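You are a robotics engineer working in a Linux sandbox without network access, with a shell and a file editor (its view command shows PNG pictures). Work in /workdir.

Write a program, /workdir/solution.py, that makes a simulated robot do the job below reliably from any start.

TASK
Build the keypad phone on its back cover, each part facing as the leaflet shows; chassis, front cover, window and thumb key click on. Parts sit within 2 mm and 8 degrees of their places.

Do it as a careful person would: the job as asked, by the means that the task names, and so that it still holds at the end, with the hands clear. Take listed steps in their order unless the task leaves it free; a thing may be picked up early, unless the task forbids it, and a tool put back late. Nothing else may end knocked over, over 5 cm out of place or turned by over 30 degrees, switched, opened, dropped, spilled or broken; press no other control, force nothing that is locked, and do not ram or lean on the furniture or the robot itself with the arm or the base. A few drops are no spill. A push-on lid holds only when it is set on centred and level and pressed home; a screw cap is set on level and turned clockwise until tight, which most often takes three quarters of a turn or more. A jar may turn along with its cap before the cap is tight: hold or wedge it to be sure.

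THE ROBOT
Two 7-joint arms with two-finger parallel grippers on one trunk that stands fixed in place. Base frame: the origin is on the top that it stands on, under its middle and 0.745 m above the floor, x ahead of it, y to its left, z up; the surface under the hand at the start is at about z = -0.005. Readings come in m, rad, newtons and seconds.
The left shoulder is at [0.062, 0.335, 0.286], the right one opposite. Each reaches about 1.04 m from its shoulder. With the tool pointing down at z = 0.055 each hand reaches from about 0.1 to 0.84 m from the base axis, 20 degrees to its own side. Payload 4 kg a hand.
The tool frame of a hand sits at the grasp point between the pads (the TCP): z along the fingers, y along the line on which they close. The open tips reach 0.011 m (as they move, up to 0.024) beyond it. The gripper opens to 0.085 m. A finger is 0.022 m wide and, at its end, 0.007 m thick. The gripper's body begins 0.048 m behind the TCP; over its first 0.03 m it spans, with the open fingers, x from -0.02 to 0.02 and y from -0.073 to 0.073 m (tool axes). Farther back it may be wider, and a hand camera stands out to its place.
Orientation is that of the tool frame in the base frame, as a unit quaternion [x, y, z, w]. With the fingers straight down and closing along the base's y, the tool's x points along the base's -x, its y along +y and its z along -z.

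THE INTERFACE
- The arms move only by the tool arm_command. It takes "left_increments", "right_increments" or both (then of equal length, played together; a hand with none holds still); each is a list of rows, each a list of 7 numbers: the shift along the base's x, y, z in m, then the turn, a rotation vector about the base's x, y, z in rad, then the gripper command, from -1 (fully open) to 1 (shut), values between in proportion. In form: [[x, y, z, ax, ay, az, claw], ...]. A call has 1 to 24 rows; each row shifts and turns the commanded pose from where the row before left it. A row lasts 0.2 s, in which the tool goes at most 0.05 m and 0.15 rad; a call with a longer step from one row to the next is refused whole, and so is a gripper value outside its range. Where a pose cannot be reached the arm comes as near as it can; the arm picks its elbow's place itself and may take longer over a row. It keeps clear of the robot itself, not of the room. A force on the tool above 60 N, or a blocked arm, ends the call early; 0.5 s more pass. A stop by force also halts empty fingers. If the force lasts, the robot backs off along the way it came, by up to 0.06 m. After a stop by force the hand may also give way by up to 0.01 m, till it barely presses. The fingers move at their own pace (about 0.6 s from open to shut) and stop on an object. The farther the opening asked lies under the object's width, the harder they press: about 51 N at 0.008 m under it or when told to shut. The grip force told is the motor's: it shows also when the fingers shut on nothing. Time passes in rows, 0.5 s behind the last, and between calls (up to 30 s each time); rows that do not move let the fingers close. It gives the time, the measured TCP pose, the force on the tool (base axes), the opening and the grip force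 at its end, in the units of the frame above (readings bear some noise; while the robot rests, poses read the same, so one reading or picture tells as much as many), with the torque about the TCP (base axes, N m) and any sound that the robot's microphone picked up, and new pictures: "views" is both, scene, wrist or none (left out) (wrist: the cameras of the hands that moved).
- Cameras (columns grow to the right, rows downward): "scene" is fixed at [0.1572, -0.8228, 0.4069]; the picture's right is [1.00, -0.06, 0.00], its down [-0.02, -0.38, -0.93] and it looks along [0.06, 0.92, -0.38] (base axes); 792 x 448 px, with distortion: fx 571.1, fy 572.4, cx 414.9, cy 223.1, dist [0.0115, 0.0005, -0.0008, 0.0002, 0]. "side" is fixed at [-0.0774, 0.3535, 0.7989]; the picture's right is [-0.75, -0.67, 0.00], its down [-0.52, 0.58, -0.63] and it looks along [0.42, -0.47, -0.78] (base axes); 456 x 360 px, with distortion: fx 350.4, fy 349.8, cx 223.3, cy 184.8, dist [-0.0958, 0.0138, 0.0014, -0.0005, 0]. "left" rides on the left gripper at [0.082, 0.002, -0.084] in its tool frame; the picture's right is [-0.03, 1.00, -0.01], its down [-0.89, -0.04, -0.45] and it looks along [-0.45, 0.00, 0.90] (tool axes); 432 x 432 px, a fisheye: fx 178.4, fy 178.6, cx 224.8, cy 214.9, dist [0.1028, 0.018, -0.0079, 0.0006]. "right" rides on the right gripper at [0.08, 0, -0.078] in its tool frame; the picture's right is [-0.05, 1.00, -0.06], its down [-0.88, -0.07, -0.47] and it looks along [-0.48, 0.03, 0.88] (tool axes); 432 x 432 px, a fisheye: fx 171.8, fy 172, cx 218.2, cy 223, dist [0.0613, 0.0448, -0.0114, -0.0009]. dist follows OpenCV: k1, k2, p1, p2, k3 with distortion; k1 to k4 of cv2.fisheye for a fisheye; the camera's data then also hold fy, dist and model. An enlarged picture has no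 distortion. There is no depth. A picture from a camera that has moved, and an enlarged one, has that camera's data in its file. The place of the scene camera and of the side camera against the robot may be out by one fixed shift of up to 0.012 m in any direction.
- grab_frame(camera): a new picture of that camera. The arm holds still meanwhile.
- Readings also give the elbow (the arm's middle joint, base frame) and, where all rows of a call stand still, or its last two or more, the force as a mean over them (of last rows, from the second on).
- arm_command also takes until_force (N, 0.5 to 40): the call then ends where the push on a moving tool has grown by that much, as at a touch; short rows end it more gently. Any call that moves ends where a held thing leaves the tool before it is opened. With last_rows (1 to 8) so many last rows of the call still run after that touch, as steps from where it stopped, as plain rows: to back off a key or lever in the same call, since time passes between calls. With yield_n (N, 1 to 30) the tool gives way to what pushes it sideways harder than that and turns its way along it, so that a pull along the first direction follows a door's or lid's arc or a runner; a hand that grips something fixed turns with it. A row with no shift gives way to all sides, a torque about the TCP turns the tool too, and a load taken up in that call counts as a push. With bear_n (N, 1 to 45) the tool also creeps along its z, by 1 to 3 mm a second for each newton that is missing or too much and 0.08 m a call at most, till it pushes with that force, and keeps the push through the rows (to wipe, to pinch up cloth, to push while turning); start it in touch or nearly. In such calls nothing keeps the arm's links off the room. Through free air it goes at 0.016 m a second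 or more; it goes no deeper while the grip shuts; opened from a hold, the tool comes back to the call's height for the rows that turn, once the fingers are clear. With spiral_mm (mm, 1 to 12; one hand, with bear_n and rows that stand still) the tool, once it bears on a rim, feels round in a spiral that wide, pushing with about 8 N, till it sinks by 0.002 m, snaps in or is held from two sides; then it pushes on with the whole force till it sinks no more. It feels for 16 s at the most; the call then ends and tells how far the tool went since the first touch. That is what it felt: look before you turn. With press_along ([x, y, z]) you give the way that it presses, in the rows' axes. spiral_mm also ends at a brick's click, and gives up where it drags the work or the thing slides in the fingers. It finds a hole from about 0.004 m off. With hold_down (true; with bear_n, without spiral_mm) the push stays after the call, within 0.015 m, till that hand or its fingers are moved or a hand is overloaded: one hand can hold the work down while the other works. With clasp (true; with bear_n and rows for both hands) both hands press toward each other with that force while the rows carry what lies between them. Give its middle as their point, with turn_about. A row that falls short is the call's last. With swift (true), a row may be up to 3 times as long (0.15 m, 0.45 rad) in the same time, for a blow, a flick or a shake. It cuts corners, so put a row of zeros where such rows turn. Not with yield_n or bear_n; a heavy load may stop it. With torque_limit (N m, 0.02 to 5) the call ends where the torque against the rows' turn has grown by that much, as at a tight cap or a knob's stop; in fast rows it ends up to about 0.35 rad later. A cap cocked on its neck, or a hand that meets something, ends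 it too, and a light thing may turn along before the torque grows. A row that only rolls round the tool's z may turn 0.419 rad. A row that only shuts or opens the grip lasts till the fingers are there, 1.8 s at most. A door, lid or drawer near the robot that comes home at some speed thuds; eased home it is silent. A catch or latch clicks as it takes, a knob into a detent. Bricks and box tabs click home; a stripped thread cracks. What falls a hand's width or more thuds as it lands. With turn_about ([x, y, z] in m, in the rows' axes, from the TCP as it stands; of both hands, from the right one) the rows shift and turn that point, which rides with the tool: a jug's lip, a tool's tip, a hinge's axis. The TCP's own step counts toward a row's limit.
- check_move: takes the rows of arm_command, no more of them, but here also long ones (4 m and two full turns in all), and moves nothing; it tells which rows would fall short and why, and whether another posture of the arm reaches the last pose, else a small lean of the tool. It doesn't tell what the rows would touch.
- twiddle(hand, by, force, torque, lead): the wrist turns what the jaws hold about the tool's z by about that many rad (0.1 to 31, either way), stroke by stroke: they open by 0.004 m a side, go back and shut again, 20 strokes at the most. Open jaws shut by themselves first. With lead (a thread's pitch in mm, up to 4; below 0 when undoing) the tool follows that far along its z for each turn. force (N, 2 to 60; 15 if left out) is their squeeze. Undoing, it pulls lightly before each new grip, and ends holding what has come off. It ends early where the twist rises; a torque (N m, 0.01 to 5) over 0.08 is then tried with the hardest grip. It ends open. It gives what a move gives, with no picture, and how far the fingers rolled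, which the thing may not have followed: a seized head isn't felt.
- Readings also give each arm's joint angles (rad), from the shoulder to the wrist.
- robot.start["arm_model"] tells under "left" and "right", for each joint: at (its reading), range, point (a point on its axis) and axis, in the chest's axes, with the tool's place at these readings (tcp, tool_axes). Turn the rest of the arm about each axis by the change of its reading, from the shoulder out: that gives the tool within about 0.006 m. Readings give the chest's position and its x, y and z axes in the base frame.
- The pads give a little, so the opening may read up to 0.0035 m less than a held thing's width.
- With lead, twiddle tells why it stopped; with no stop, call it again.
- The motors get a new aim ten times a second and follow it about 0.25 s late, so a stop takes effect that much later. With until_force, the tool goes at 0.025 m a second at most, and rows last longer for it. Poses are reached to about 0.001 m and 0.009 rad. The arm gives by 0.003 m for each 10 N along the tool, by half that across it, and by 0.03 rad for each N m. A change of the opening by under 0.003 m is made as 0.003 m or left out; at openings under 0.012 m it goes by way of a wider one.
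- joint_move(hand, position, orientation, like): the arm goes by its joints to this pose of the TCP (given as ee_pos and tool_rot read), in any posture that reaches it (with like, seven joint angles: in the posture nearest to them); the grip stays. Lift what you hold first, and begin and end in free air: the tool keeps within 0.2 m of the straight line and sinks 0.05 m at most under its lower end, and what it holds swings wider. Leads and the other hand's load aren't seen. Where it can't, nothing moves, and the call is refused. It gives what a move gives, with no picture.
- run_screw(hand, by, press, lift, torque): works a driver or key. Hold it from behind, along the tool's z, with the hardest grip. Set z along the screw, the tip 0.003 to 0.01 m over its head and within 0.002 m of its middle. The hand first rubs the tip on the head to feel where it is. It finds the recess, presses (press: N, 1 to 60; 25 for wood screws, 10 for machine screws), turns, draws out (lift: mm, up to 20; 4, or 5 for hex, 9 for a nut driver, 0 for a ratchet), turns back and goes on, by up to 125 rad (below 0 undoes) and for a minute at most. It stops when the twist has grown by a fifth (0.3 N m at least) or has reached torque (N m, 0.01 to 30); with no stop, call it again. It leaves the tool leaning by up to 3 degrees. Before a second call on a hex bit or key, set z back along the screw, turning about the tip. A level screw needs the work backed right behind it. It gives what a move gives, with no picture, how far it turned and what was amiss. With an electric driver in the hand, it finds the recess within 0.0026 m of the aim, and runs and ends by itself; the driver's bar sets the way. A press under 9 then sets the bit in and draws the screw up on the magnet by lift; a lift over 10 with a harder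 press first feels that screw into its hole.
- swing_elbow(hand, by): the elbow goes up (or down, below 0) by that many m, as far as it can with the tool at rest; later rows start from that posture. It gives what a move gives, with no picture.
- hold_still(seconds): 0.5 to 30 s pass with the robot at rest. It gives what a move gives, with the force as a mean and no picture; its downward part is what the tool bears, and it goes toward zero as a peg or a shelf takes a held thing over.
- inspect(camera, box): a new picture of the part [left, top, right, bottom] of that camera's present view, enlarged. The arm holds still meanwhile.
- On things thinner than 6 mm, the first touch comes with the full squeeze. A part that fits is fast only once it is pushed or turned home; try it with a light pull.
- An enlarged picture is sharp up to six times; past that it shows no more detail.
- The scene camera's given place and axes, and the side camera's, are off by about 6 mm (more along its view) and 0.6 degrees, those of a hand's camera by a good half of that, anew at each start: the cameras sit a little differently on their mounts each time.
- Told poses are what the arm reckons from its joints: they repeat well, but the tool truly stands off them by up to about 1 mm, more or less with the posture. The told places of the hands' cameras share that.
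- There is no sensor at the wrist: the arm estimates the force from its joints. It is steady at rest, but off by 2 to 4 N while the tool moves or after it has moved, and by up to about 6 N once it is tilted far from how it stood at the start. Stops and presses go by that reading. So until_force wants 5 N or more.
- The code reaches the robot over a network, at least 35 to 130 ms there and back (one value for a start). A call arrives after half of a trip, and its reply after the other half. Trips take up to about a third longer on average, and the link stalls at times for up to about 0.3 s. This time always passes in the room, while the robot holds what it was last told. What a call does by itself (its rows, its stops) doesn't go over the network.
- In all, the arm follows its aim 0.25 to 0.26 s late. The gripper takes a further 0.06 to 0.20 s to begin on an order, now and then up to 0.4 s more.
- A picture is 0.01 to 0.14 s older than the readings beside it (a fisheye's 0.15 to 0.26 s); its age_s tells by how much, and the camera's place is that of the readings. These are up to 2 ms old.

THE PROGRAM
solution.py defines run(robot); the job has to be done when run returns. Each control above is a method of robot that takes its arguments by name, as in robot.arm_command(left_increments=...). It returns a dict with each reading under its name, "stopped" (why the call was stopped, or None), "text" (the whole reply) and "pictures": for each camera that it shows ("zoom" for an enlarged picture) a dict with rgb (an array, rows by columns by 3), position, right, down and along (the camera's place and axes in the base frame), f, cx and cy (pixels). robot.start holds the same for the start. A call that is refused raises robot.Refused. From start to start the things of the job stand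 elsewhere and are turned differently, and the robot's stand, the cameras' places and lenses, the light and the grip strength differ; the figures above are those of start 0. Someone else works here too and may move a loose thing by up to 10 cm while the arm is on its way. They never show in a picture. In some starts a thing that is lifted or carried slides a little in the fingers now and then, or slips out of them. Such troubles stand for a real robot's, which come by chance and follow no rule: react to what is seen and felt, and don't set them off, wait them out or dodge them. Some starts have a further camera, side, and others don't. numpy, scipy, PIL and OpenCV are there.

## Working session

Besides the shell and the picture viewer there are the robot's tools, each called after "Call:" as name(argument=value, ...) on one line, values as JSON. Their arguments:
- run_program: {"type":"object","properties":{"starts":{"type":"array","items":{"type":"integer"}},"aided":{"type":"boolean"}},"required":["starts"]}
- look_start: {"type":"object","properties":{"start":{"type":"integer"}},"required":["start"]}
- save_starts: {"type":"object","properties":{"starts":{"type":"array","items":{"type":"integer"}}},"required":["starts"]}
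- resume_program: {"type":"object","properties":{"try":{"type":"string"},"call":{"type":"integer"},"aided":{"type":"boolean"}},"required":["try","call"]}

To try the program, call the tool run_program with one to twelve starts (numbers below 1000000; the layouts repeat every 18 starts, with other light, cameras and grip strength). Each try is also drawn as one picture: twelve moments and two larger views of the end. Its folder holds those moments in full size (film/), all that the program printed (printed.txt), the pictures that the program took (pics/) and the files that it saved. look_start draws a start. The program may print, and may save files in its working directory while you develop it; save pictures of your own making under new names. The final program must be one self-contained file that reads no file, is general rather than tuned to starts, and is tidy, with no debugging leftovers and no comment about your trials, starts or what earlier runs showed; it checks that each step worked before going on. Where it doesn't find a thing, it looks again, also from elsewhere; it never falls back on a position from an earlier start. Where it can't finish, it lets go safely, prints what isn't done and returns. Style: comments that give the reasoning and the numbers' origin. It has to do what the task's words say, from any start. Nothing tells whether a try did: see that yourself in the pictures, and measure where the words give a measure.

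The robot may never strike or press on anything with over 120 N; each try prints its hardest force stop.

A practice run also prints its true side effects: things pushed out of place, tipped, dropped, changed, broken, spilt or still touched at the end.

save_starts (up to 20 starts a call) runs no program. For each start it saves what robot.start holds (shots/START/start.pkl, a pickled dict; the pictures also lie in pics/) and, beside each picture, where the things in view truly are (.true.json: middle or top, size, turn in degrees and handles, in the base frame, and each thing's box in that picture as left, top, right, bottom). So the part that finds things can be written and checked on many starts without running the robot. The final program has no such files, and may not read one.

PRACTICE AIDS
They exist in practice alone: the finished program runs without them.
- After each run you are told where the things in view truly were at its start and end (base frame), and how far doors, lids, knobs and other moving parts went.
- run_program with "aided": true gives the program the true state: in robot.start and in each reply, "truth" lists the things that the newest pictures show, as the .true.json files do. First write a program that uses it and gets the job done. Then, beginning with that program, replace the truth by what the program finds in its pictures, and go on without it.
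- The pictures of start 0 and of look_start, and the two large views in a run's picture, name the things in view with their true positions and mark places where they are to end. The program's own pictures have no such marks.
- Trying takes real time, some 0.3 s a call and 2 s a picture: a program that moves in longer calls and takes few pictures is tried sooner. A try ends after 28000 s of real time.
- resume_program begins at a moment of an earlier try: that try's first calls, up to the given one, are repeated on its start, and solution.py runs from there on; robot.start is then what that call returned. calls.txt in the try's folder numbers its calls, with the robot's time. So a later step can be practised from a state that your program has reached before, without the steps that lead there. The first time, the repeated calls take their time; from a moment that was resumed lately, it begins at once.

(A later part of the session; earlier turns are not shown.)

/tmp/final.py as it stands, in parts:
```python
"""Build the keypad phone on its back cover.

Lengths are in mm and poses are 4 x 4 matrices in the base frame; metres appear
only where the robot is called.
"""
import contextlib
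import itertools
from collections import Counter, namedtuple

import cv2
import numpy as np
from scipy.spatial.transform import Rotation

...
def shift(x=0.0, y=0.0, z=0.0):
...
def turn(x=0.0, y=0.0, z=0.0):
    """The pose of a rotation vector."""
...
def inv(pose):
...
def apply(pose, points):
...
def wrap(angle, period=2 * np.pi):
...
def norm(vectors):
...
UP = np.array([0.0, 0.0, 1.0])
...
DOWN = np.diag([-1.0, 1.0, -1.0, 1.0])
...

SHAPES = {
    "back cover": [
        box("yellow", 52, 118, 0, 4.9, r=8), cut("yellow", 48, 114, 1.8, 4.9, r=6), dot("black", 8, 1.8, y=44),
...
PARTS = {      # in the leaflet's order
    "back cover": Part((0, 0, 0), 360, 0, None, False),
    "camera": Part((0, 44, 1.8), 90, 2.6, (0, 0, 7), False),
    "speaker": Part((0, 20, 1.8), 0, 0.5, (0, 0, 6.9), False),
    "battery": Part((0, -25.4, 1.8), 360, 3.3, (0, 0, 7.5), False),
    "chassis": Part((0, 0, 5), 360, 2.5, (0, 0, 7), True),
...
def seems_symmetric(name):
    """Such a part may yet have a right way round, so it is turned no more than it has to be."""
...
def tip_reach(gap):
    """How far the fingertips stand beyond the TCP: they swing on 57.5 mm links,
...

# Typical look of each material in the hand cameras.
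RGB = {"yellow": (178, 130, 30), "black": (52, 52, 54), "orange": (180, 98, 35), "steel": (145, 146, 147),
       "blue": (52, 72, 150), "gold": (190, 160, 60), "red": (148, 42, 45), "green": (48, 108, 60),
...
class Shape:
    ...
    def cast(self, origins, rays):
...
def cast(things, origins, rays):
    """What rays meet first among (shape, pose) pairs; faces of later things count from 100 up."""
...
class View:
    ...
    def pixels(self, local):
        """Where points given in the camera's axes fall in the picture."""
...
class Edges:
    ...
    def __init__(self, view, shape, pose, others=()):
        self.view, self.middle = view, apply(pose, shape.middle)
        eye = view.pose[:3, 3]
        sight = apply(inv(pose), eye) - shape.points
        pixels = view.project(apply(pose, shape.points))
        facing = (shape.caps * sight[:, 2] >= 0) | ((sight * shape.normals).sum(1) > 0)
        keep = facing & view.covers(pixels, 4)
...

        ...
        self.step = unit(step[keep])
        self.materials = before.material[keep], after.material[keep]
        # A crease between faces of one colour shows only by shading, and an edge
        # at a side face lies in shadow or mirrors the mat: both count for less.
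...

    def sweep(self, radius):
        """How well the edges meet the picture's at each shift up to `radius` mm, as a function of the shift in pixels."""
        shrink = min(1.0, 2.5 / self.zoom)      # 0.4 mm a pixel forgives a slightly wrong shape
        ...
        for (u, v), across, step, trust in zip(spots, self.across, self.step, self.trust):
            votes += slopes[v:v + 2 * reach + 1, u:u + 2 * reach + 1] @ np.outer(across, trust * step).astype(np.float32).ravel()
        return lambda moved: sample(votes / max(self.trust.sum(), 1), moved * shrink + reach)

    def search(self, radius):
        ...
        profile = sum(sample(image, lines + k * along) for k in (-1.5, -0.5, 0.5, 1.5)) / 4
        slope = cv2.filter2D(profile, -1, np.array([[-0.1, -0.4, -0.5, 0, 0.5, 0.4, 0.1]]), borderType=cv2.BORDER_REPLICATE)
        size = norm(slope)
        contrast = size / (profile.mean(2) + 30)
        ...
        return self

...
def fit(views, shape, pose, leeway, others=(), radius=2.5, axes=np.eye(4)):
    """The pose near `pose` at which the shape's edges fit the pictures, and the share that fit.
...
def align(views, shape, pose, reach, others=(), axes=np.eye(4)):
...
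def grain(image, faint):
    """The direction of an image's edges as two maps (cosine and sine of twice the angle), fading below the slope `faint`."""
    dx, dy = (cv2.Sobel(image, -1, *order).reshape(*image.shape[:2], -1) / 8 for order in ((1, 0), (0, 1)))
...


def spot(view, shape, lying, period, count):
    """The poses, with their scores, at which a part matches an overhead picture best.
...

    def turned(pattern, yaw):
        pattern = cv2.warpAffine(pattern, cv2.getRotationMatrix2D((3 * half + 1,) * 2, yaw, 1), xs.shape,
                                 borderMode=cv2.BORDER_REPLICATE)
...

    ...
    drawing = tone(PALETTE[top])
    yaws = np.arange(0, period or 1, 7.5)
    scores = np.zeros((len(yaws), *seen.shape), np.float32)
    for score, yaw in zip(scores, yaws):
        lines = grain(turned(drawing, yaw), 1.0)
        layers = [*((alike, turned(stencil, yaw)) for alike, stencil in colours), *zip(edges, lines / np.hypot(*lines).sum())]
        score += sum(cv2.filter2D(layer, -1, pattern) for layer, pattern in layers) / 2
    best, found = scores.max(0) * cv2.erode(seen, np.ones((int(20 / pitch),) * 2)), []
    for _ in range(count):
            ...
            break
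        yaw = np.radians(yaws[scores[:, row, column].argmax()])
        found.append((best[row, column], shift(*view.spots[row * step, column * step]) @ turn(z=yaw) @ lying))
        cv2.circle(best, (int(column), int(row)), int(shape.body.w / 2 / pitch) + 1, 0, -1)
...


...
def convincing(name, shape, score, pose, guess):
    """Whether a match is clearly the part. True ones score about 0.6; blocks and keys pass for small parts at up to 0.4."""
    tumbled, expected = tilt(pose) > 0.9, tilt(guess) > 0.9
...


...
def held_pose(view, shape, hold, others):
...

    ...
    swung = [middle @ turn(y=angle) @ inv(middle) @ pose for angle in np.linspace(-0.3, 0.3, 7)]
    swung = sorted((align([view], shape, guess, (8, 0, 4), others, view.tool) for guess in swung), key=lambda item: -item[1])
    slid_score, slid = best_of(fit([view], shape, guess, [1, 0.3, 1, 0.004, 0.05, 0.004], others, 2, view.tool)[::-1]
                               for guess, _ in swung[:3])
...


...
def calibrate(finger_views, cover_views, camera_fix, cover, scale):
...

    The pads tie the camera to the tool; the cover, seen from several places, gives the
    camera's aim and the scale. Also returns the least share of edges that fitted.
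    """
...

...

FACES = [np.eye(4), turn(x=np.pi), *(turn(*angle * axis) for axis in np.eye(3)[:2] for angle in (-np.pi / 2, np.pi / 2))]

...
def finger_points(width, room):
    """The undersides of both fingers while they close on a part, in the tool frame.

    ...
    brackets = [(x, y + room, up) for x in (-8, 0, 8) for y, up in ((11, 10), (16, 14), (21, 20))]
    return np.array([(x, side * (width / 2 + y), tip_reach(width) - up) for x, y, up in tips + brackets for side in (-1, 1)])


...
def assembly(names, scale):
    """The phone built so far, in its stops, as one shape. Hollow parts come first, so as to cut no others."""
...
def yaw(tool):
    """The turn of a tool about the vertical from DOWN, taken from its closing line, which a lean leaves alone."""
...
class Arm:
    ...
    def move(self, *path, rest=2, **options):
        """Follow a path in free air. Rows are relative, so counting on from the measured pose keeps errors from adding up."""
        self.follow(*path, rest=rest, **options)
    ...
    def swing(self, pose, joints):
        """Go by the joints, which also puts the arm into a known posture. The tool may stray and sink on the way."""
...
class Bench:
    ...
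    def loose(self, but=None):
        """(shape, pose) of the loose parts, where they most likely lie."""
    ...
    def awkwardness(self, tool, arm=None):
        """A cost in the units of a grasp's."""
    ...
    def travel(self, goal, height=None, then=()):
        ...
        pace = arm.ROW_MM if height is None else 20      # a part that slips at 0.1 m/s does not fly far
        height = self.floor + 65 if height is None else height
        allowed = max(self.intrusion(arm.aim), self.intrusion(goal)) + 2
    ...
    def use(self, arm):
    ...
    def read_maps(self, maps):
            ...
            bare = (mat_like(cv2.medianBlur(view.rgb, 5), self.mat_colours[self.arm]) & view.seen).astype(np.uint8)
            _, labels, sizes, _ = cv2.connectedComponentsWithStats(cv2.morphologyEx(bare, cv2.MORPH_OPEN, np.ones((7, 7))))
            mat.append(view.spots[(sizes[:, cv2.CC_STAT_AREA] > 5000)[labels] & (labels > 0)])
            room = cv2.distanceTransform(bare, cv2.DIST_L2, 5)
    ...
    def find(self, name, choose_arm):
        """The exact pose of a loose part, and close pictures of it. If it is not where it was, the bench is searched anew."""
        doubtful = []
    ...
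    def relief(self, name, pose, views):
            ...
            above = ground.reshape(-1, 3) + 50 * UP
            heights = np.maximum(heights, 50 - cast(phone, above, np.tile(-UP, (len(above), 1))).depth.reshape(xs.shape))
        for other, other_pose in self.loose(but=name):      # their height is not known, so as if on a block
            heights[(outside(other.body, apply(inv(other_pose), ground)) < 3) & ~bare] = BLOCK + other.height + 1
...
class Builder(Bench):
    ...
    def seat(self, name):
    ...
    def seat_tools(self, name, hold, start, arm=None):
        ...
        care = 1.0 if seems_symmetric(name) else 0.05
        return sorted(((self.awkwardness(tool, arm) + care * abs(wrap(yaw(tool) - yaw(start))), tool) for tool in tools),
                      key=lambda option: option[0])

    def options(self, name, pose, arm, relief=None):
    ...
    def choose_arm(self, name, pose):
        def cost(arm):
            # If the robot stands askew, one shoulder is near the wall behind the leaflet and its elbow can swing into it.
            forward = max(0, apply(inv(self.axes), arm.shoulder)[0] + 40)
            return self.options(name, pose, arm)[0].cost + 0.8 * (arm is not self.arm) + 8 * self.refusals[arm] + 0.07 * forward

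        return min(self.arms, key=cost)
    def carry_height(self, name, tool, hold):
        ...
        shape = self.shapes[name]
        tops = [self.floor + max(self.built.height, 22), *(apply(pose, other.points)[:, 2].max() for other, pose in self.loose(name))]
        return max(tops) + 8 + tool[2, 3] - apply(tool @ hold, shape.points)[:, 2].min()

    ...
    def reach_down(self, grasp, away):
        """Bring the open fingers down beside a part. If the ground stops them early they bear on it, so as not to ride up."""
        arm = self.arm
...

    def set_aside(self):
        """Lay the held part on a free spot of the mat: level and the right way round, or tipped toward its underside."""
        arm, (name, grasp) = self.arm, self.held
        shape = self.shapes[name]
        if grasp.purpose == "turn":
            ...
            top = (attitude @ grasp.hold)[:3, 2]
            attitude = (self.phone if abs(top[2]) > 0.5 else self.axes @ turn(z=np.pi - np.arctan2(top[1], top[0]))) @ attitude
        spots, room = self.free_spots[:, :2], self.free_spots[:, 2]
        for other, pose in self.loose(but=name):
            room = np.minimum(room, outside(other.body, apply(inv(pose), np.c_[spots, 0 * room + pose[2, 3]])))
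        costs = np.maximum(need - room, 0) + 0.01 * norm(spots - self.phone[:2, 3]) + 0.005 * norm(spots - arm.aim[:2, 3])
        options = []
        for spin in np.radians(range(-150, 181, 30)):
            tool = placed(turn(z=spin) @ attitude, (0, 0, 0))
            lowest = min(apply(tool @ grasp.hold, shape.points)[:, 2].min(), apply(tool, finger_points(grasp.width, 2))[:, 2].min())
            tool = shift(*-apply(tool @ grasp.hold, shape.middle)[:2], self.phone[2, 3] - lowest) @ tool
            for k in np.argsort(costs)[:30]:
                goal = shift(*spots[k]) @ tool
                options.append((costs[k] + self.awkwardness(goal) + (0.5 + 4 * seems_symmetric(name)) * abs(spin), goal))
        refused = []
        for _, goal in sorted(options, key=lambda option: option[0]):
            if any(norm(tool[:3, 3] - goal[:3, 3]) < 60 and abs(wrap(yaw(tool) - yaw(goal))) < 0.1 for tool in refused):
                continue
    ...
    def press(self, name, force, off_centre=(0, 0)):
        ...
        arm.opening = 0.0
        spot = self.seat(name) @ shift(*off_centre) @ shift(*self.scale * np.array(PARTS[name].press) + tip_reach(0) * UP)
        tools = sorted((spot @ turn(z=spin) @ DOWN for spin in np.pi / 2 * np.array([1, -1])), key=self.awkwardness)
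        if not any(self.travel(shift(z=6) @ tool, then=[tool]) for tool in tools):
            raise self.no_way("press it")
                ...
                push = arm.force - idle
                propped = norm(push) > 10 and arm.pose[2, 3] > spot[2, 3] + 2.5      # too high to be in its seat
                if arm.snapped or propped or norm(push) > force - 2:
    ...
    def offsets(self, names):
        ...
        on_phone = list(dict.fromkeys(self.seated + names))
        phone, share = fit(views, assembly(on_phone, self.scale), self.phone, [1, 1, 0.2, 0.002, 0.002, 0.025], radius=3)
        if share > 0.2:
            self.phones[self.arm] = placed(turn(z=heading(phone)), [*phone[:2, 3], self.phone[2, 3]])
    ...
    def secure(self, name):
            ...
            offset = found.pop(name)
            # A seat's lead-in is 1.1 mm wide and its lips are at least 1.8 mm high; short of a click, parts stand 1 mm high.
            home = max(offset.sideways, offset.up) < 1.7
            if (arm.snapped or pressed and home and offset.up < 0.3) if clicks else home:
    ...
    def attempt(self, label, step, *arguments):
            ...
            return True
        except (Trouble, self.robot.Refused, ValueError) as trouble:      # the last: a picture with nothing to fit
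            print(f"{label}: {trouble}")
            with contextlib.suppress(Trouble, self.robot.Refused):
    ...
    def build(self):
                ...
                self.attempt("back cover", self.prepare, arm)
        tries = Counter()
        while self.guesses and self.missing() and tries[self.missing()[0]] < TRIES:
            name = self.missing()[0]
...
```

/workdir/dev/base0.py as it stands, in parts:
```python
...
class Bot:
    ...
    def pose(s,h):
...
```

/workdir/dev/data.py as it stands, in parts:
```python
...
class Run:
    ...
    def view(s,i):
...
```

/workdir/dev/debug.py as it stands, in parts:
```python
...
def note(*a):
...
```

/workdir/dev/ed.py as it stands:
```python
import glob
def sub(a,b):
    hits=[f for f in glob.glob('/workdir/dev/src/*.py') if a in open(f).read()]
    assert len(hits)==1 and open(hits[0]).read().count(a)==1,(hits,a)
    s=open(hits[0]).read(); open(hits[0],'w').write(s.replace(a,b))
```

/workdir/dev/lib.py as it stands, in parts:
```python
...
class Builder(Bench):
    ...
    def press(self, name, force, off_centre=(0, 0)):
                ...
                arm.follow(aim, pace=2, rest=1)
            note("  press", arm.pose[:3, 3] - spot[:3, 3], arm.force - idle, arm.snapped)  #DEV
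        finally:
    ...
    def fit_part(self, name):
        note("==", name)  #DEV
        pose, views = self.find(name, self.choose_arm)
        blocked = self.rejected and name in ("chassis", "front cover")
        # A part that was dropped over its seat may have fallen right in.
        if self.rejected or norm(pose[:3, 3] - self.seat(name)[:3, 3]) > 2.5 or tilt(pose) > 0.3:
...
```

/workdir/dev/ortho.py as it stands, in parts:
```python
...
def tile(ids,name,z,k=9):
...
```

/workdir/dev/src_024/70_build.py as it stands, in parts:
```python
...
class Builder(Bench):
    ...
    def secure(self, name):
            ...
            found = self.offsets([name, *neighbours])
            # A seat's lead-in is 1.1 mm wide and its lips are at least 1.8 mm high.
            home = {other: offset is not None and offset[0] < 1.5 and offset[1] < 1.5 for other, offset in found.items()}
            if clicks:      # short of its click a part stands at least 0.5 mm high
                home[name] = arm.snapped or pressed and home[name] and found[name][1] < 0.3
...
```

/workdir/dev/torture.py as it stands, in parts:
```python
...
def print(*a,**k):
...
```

```bash
cd /workdir && cat > dev/_e.py <<'EOF'
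from ed import sub
sub('''"""Build the keypad phone on its back cover.

Lengths are in mm''','''"""Build the keypad phone on its back cover.

The parts are placed to about half a millimetre, which only enlarged pictures of the hand cameras can give.
So each part has a simple solid model whose edges are fitted to such pictures, and the job runs like this:

1. Each hand camera is calibrated on its own finger pads and on the bare back cover.
2. The bench is pictured from above, which tells roughly where each part lies.
3. In the leaflet's order, a part is measured closely, gripped, measured again in the fingers together with the
   phone, and set into its seat. Parts that click are pressed until the catch is heard.
4. A look at the phone confirms each part. If anything went wrong, the part is looked for anew and taken again.

Lengths are in mm''')
sub('''SHAPES = {
''','''# Sizes as read off enlarged pictures, for a phone of 52 x 118 mm; the true scale is measured on the back cover.
# x runs across the phone, y toward its top, and z up from the part's underside. A rounded lower edge shows
# a little above the underside.
SHAPES = {
''')
sub('''# Typical look of each material in the hand cameras.
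''','''# Typical look of each material in the hand cameras, and of the shiny ones where they mirror the lamp.
''')
sub('''        """How well the edges meet the picture's at each shift up to `radius` mm, as a function of the shift in pixels."""''',
    '''        """A function of a shift in pixels, worth up to `radius` mm: how well the edges then meet the picture's."""''')
sub('''            votes += slopes[v:v + 2 * reach + 1, u:u + 2 * reach + 1] @ np.outer(across, trust * step).astype(np.float32).ravel()
''','''            expected = np.outer(across, trust * step).astype(np.float32).ravel()
            votes += slopes[v:v + 2 * reach + 1, u:u + 2 * reach + 1] @ expected
''')
sub('''        slope = cv2.filter2D(profile, -1, np.array([[-0.1, -0.4, -0.5, 0, 0.5, 0.4, 0.1]]), borderType=cv2.BORDER_REPLICATE)
''','''        smooth_difference = np.array([[-0.1, -0.4, -0.5, 0, 0.5, 0.4, 0.1]])
        slope = cv2.filter2D(profile, -1, smooth_difference, borderType=cv2.BORDER_REPLICATE)
''')
sub('''        self.materials = before.material[keep], after.material[keep]
''','')
sub('''    """The direction of an image's edges as two maps (cosine and sine of twice the angle), fading below the slope `faint`."""''',
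    '''    """The direction of an image's edges (cosine and sine of twice the angle), fading below the slope `faint`."""''')
sub('''    for score, yaw in zip(scores, yaws):
        lines = grain(turned(drawing, yaw), 1.0)
        layers = [*((alike, turned(stencil, yaw)) for alike, stencil in colours), *zip(edges, lines / np.hypot(*lines).sum())]
        score += sum(cv2.filter2D(layer, -1, pattern) for layer, pattern in layers) / 2
''','''    for k, angle in enumerate(angles):
        lines = grain(turned(drawing, angle), 1.0)
        layers = [(alike, turned(stencil, angle)) for alike, stencil in colours]
        layers += zip(edges, lines / np.hypot(*lines).sum())
        scores[k] = sum(cv2.filter2D(layer, -1, pattern) for layer, pattern in layers) / 2
''')
sub('''    yaws = np.arange(0, period or 1, 7.5)
    scores = np.zeros((len(yaws), *seen.shape), np.float32)
''','''    angles = np.arange(0, period or 1, 7.5)
    scores = np.zeros((len(angles), *seen.shape), np.float32)
''')
sub('''    def turned(pattern, yaw):
        pattern = cv2.warpAffine(pattern, cv2.getRotationMatrix2D((3 * half + 1,) * 2, yaw, 1), xs.shape,''','''    def turned(pattern, angle):
        pattern = cv2.warpAffine(pattern, cv2.getRotationMatrix2D((3 * half + 1,) * 2, angle, 1), xs.shape,''')
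sub('''        yaw = np.radians(yaws[scores[:, row, column].argmax()])
        found.append((best[row, column], shift(*view.spots[row * step, column * step]) @ turn(z=yaw) @ lying))''','''        angle = np.radians(angles[scores[:, row, column].argmax()])
        found.append((best[row, column], shift(*view.spots[row * step, column * step]) @ turn(z=angle) @ lying))''')
sub('''    """Whether a match is clearly the part. True ones score about 0.6; blocks and keys pass for small parts at up to 0.4."""''',
    '''    """Whether a match is clearly the part, which scores about 0.6. Blocks and keys pass for a small part up to 0.4."""''')
sub('''    swung = sorted((align([view], shape, guess, (8, 0, 4), others, view.tool) for guess in swung), key=lambda item: -item[1])
''','''    swung = [align([view], shape, guess, (8, 0, 4), others, view.tool) for guess in swung]
    swung.sort(key=lambda item: -item[1])
''')
sub('''FACES = [np.eye(4), turn(x=np.pi), *(turn(*angle * axis) for axis in np.eye(3)[:2] for angle in (-np.pi / 2, np.pi / 2))]''',
    '''FACES = [np.eye(4), turn(x=np.pi), turn(x=-np.pi / 2), turn(x=np.pi / 2), turn(y=-np.pi / 2), turn(y=np.pi / 2)]''')
sub('''    return np.array([(x, side * (width / 2 + y), tip_reach(width) - up) for x, y, up in tips + brackets for side in (-1, 1)])''',
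    '''    return np.array([(x, side * (width / 2 + y), tip_reach(width) - up)
                     for x, y, up in tips + brackets for side in (-1, 1)])''')
sub('''        """Follow a path in free air. Rows are relative, so counting on from the measured pose keeps errors from adding up."""''',
    '''        """Follow a path in free air. Rows are relative; going on from the measured pose keeps errors from adding up."""''')
sub('''            _, labels, sizes, _ = cv2.connectedComponentsWithStats(cv2.morphologyEx(bare, cv2.MORPH_OPEN, np.ones((7, 7))))
''','''            patches = cv2.morphologyEx(bare, cv2.MORPH_OPEN, np.ones((7, 7)))
            _, labels, sizes, _ = cv2.connectedComponentsWithStats(patches)
            # The board may have the mat's hue, but covers only 4000 square mm.
''')
sub('''        """The exact pose of a loose part, and close pictures of it. If it is not where it was, the bench is searched anew."""''',
    '''        """The exact pose of a loose part, and close pictures of it. If it has gone, the bench is searched anew."""''')
sub('''            heights = np.maximum(heights, 50 - cast(phone, above, np.tile(-UP, (len(above), 1))).depth.reshape(xs.shape))
''','''            depths = cast(phone, above, np.tile(-UP, (len(above), 1))).depth
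            heights = np.maximum(heights, 50 - depths.reshape(xs.shape))
''')
sub('''        return sorted(((self.awkwardness(tool, arm) + care * abs(wrap(yaw(tool) - yaw(start))), tool) for tool in tools),
                      key=lambda option: option[0])
''','''        costs = [self.awkwardness(tool, arm) + care * abs(wrap(yaw(tool) - yaw(start))) for tool in tools]
        return sorted(zip(costs, tools), key=lambda option: option[0])
''')
sub('''            # If the robot stands askew, one shoulder is near the wall behind the leaflet and its elbow can swing into it.
            forward = max(0, apply(inv(self.axes), arm.shoulder)[0] + 40)
            return self.options(name, pose, arm)[0].cost + 0.8 * (arm is not self.arm) + 8 * self.refusals[arm] + 0.07 * forward
''','''            # If the robot stands askew, one shoulder is near the wall and its elbow can swing into that.
            forward = max(0, apply(inv(self.axes), arm.shoulder)[0] + 40)
            reluctance = 0.8 * (arm is not self.arm) + 8 * self.refusals[arm] + 0.07 * forward
            return self.options(name, pose, arm)[0].cost + reluctance
''')
sub('''        tops = [self.floor + max(self.built.height, 22), *(apply(pose, other.points)[:, 2].max() for other, pose in self.loose(name))]
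''','''        tops = [apply(pose, other.points)[:, 2].max() for other, pose in self.loose(but=name)]
        tops.append(self.floor + max(self.built.height, 22))      # a part leaning on its block stands about that high
''')
sub('''        """Bring the open fingers down beside a part. If the ground stops them early they bear on it, so as not to ride up."""''',
    '''        """Bring the open fingers down beside a part. If the ground stops them, they bear on it so as not to ride up."""''')
sub('''    def set_aside(self):
        """Lay the held part on a free spot of the mat: level and the right way round, or tipped toward its underside."""
        arm, (name, grasp) = self.arm, self.held
''','''    def resting_places(self):
        """Tool poses that lay the held part on a free spot of the mat, the best first.

        The part is then level and the right way round, or tipped toward its underside if it is being turned over.
        """
        arm, (name, grasp) = self.arm, self.held
''')
sub('''            attitude = (self.phone if abs(top[2]) > 0.5 else self.axes @ turn(z=np.pi - np.arctan2(top[1], top[0]))) @ attitude
''','''            top_to_robot = self.axes @ turn(z=np.pi - np.arctan2(top[1], top[0]))      # for a part on its side
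            attitude = (self.phone if abs(top[2]) > 0.5 else top_to_robot) @ attitude
''')
sub('''        costs = np.maximum(need - room, 0) + 0.01 * norm(spots - self.phone[:2, 3]) + 0.005 * norm(spots - arm.aim[:2, 3])
        options = []
''','''        detours = 0.01 * norm(spots - self.phone[:2, 3]) + 0.005 * norm(spots - arm.aim[:2, 3])
        costs = np.maximum(need - room, 0) + detours
        load = np.vstack([apply(grasp.hold, shape.points), finger_points(grasp.width, 2)])
        care = 4.5 if seems_symmetric(name) else 0.5
        options = []
''')
sub('''            lowest = min(apply(tool @ grasp.hold, shape.points)[:, 2].min(), apply(tool, finger_points(grasp.width, 2))[:, 2].min())
''','''            lowest = apply(tool, load)[:, 2].min()
''')
sub('''                options.append((costs[k] + self.awkwardness(goal) + (0.5 + 4 * seems_symmetric(name)) * abs(spin), goal))
        refused = []
        for _, goal in sorted(options, key=lambda option: option[0]):
''','''                options.append((costs[k] + self.awkwardness(goal) + care * abs(spin), goal))
        return [goal for _, goal in sorted(options, key=lambda option: option[0])]

    def set_aside(self):
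        arm, (name, grasp) = self.arm, self.held
        refused = []
        for goal in self.resting_places():
''')
sub('''        spot = self.seat(name) @ shift(*off_centre) @ shift(*self.scale * np.array(PARTS[name].press) + tip_reach(0) * UP)
        tools = sorted((spot @ turn(z=spin) @ DOWN for spin in np.pi / 2 * np.array([1, -1])), key=self.awkwardness)
''','''        touch = self.seat(name) @ shift(*self.scale * np.array(PARTS[name].press)) @ shift(*off_centre, tip_reach(0))
        tools = sorted((touch @ turn(z=spin) @ DOWN for spin in (np.pi / 2, -np.pi / 2)), key=self.awkwardness)
''')
sub('''arm.pose[2, 3] > spot[2, 3] + 2.5''','''arm.pose[2, 3] > touch[2, 3] + 2.5''')
sub('''arm.pose[:3, 3] - spot[:3, 3], arm.force - idle''','''arm.pose[:3, 3] - touch[:3, 3], arm.force - idle''')
sub('''        phone, share = fit(views, assembly(on_phone, self.scale), self.phone, [1, 1, 0.2, 0.002, 0.002, 0.025], radius=3)
''','''        whole = assembly(on_phone, self.scale)
        phone, share = fit(views, whole, self.phone, [1, 1, 0.2, 0.002, 0.002, 0.025], radius=3)
''')
sub('''            # A seat's lead-in is 1.1 mm wide and its lips are at least 1.8 mm high; short of a click, parts stand 1 mm high.
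''','''            # A seat's lead-in is 1.1 mm wide and its lips are at least 1.8 mm high.
            # Short of its click a part stands 1 mm high, so one pressed flush is home even if no snap was heard.
''')
sub('''    camera's aim and the scale. Also returns the least share of edges that fitted.''','''    camera's aim and the scale. Also returns, for each picture, the share of edges that fitted.''')
sub('''        tries = Counter()
        while self.guesses''','''        self.arms = [arm for arm in self.arms if arm in self.phones]      # one calibrated arm can do most of the job
        tries = Counter()
        while self.guesses''')
sub('''        note("==", name)  #DEV
''','''        note("==", name)  #DEV
        if self.arm not in self.arms:
            self.use(self.arms[0])
''')
sub('''        except (Trouble, self.robot.Refused, ValueError) as trouble:      # the last: a picture with nothing to fit
''','''        except (Trouble, self.robot.Refused, ValueError, cv2.error) as trouble:      # the last two: an empty picture
''')
EOF
dev/py dev/_e.py && python3 dev/final.py && grep -n "materials" dev/*.py | grep -v "^dev/lib" | head -5; grep -n -B3 -A3 "^def seems_symmetric\|^class Bench\|^SQUEEZE" /tmp/final.py | head -40
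```

```text
once ['run']
undefined set()
attr never read set()
1857 lines
dev/_e.py:35:sub('''        self.materials = before.material[keep], after.material[keep]
185-}
186-
187-
188:def seems_symmetric(name):
189-    """Such a part may yet have a right way round, so it is turned no more than it has to be."""
190-    return 0 < PARTS[name].period < 360
191-
--
1160-BLOCK, MAT = 7.0, 4.0      # height of the blocks that some parts lie on; thickness of the mat
1161-
1162-
1163:class Bench:
1164-    """What is known about the work, and the moves that find it out. One arm works at a time."""
1165-
1166-    def __init__(self, robot):
--
1476-
1477-# ------------------------------------------------------------------ building
1478-
1479:SQUEEZE = 3.0      # mm under a part's width: 16 to 30 N; a harder grip only rides up more
1480-HOVER = 9.0        # mm over the seat: clear of the tallest guides, the chassis's pins
1481-TRIES = 16         # for each part; setting it aside or turning it over takes one
1482-
```

```bash
cd /workdir && cat > dev/_e.py <<'EOF'
from ed import sub
sub('''    """The ways to take a part by two opposite sides, each with a cost for how awkward it is."""
''','''    """The ways to take a part by two opposite sides, each with a cost for how awkward it is.

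    Costs only rank the choices: 1 stands for a slight risk, 6 for having to set the part down and grip it anew.
    """
''')
sub('''    leeway: how far the pose may be off, as six standard deviations along and about
    the given axes, about the shape's middle.
''','''    leeway: how far the pose may be off, as six standard deviations along and about
    the given axes, about the shape's middle.
    Faint edges count for less, so a true fit has a share of 0.4 to 0.9; clutter alone gives up to about 0.2.
''')
sub('''    def swing(self, pose, joints):
        """Go by the joints, which also puts the arm into a known posture. The tool may stray and sink on the way."""
''','''    def swing(self, pose, joints):
        """Go by the joints into the posture nearest to `joints`. The tool may stray and sink, so it climbs first."""
''')
sub('''WRIST = (0, 0, -312)
''','''WRIST = (0, 0, -312)      # where the last three axes of the arm's model meet, in the tool frame
''')
sub('''LEAFLET_SLOPE = np.radians(54)
''','''LEAFLET_SLOPE = np.radians(54)      # of its stand
CRUISE = 65.0      # height of the empty tool over the mat: the fingertips then clear the finished phone by 15 mm
''')
EOF
dev/py dev/_e.py && sed -i 's/self\.floor + 65/self.floor + CRUISE/' dev/src/*.py && grep -n "CRUISE" dev/src/*.py | cut -c1-120; python3 - <<'EOF'
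import pickle,numpy as np
s=pickle.load(open('/workdir/shots/0/start.pkl','rb'))
m=s['arm_model']['left']; R=np.array(m['tool_axes']); t=np.array(m['tcp'])
for p,a in zip(m['point'],m['axis']): print(np.round((np.array(p)-t)@R.T*1000), np.round(np.array(a)@R.T,2))
EOF
python3 dev/final.py solution.py; cp solution.py dev/final_037.py
```

```text
dev/src/60_bench.py:12:CRUISE = 65.0      # height of the empty tool over the mat: the fingertips then clear the finishe
dev/src/60_bench.py:80:        height = self.floor + CRUISE if height is None else height
dev/src/60_bench.py:113:        arm.rise(self.floor + CRUISE)
dev/src/60_bench.py:135:        arm.rise(self.floor + CRUISE)
dev/src/70_build.py:244:        arm.rise(self.floor + CRUISE)
[480. 266. 181.] [ 0. -0.  1.]
[478. 271.  52.] [-0.33  0.94  0.  ]
[ 361.  236. -119.] [-0.55 -0.19 -0.81]
[ 249.  191. -292.] [-0.59  0.78  0.21]
[  85.   63. -304.] [-0.81 -0.59 -0.05]
[  -0.    0. -310.] [-0.59  0.81 -0.  ]
[   0.    0. -142.] [0. 0. 1.]
once ['run']
undefined set()
attr never read set()
1862 lines
```

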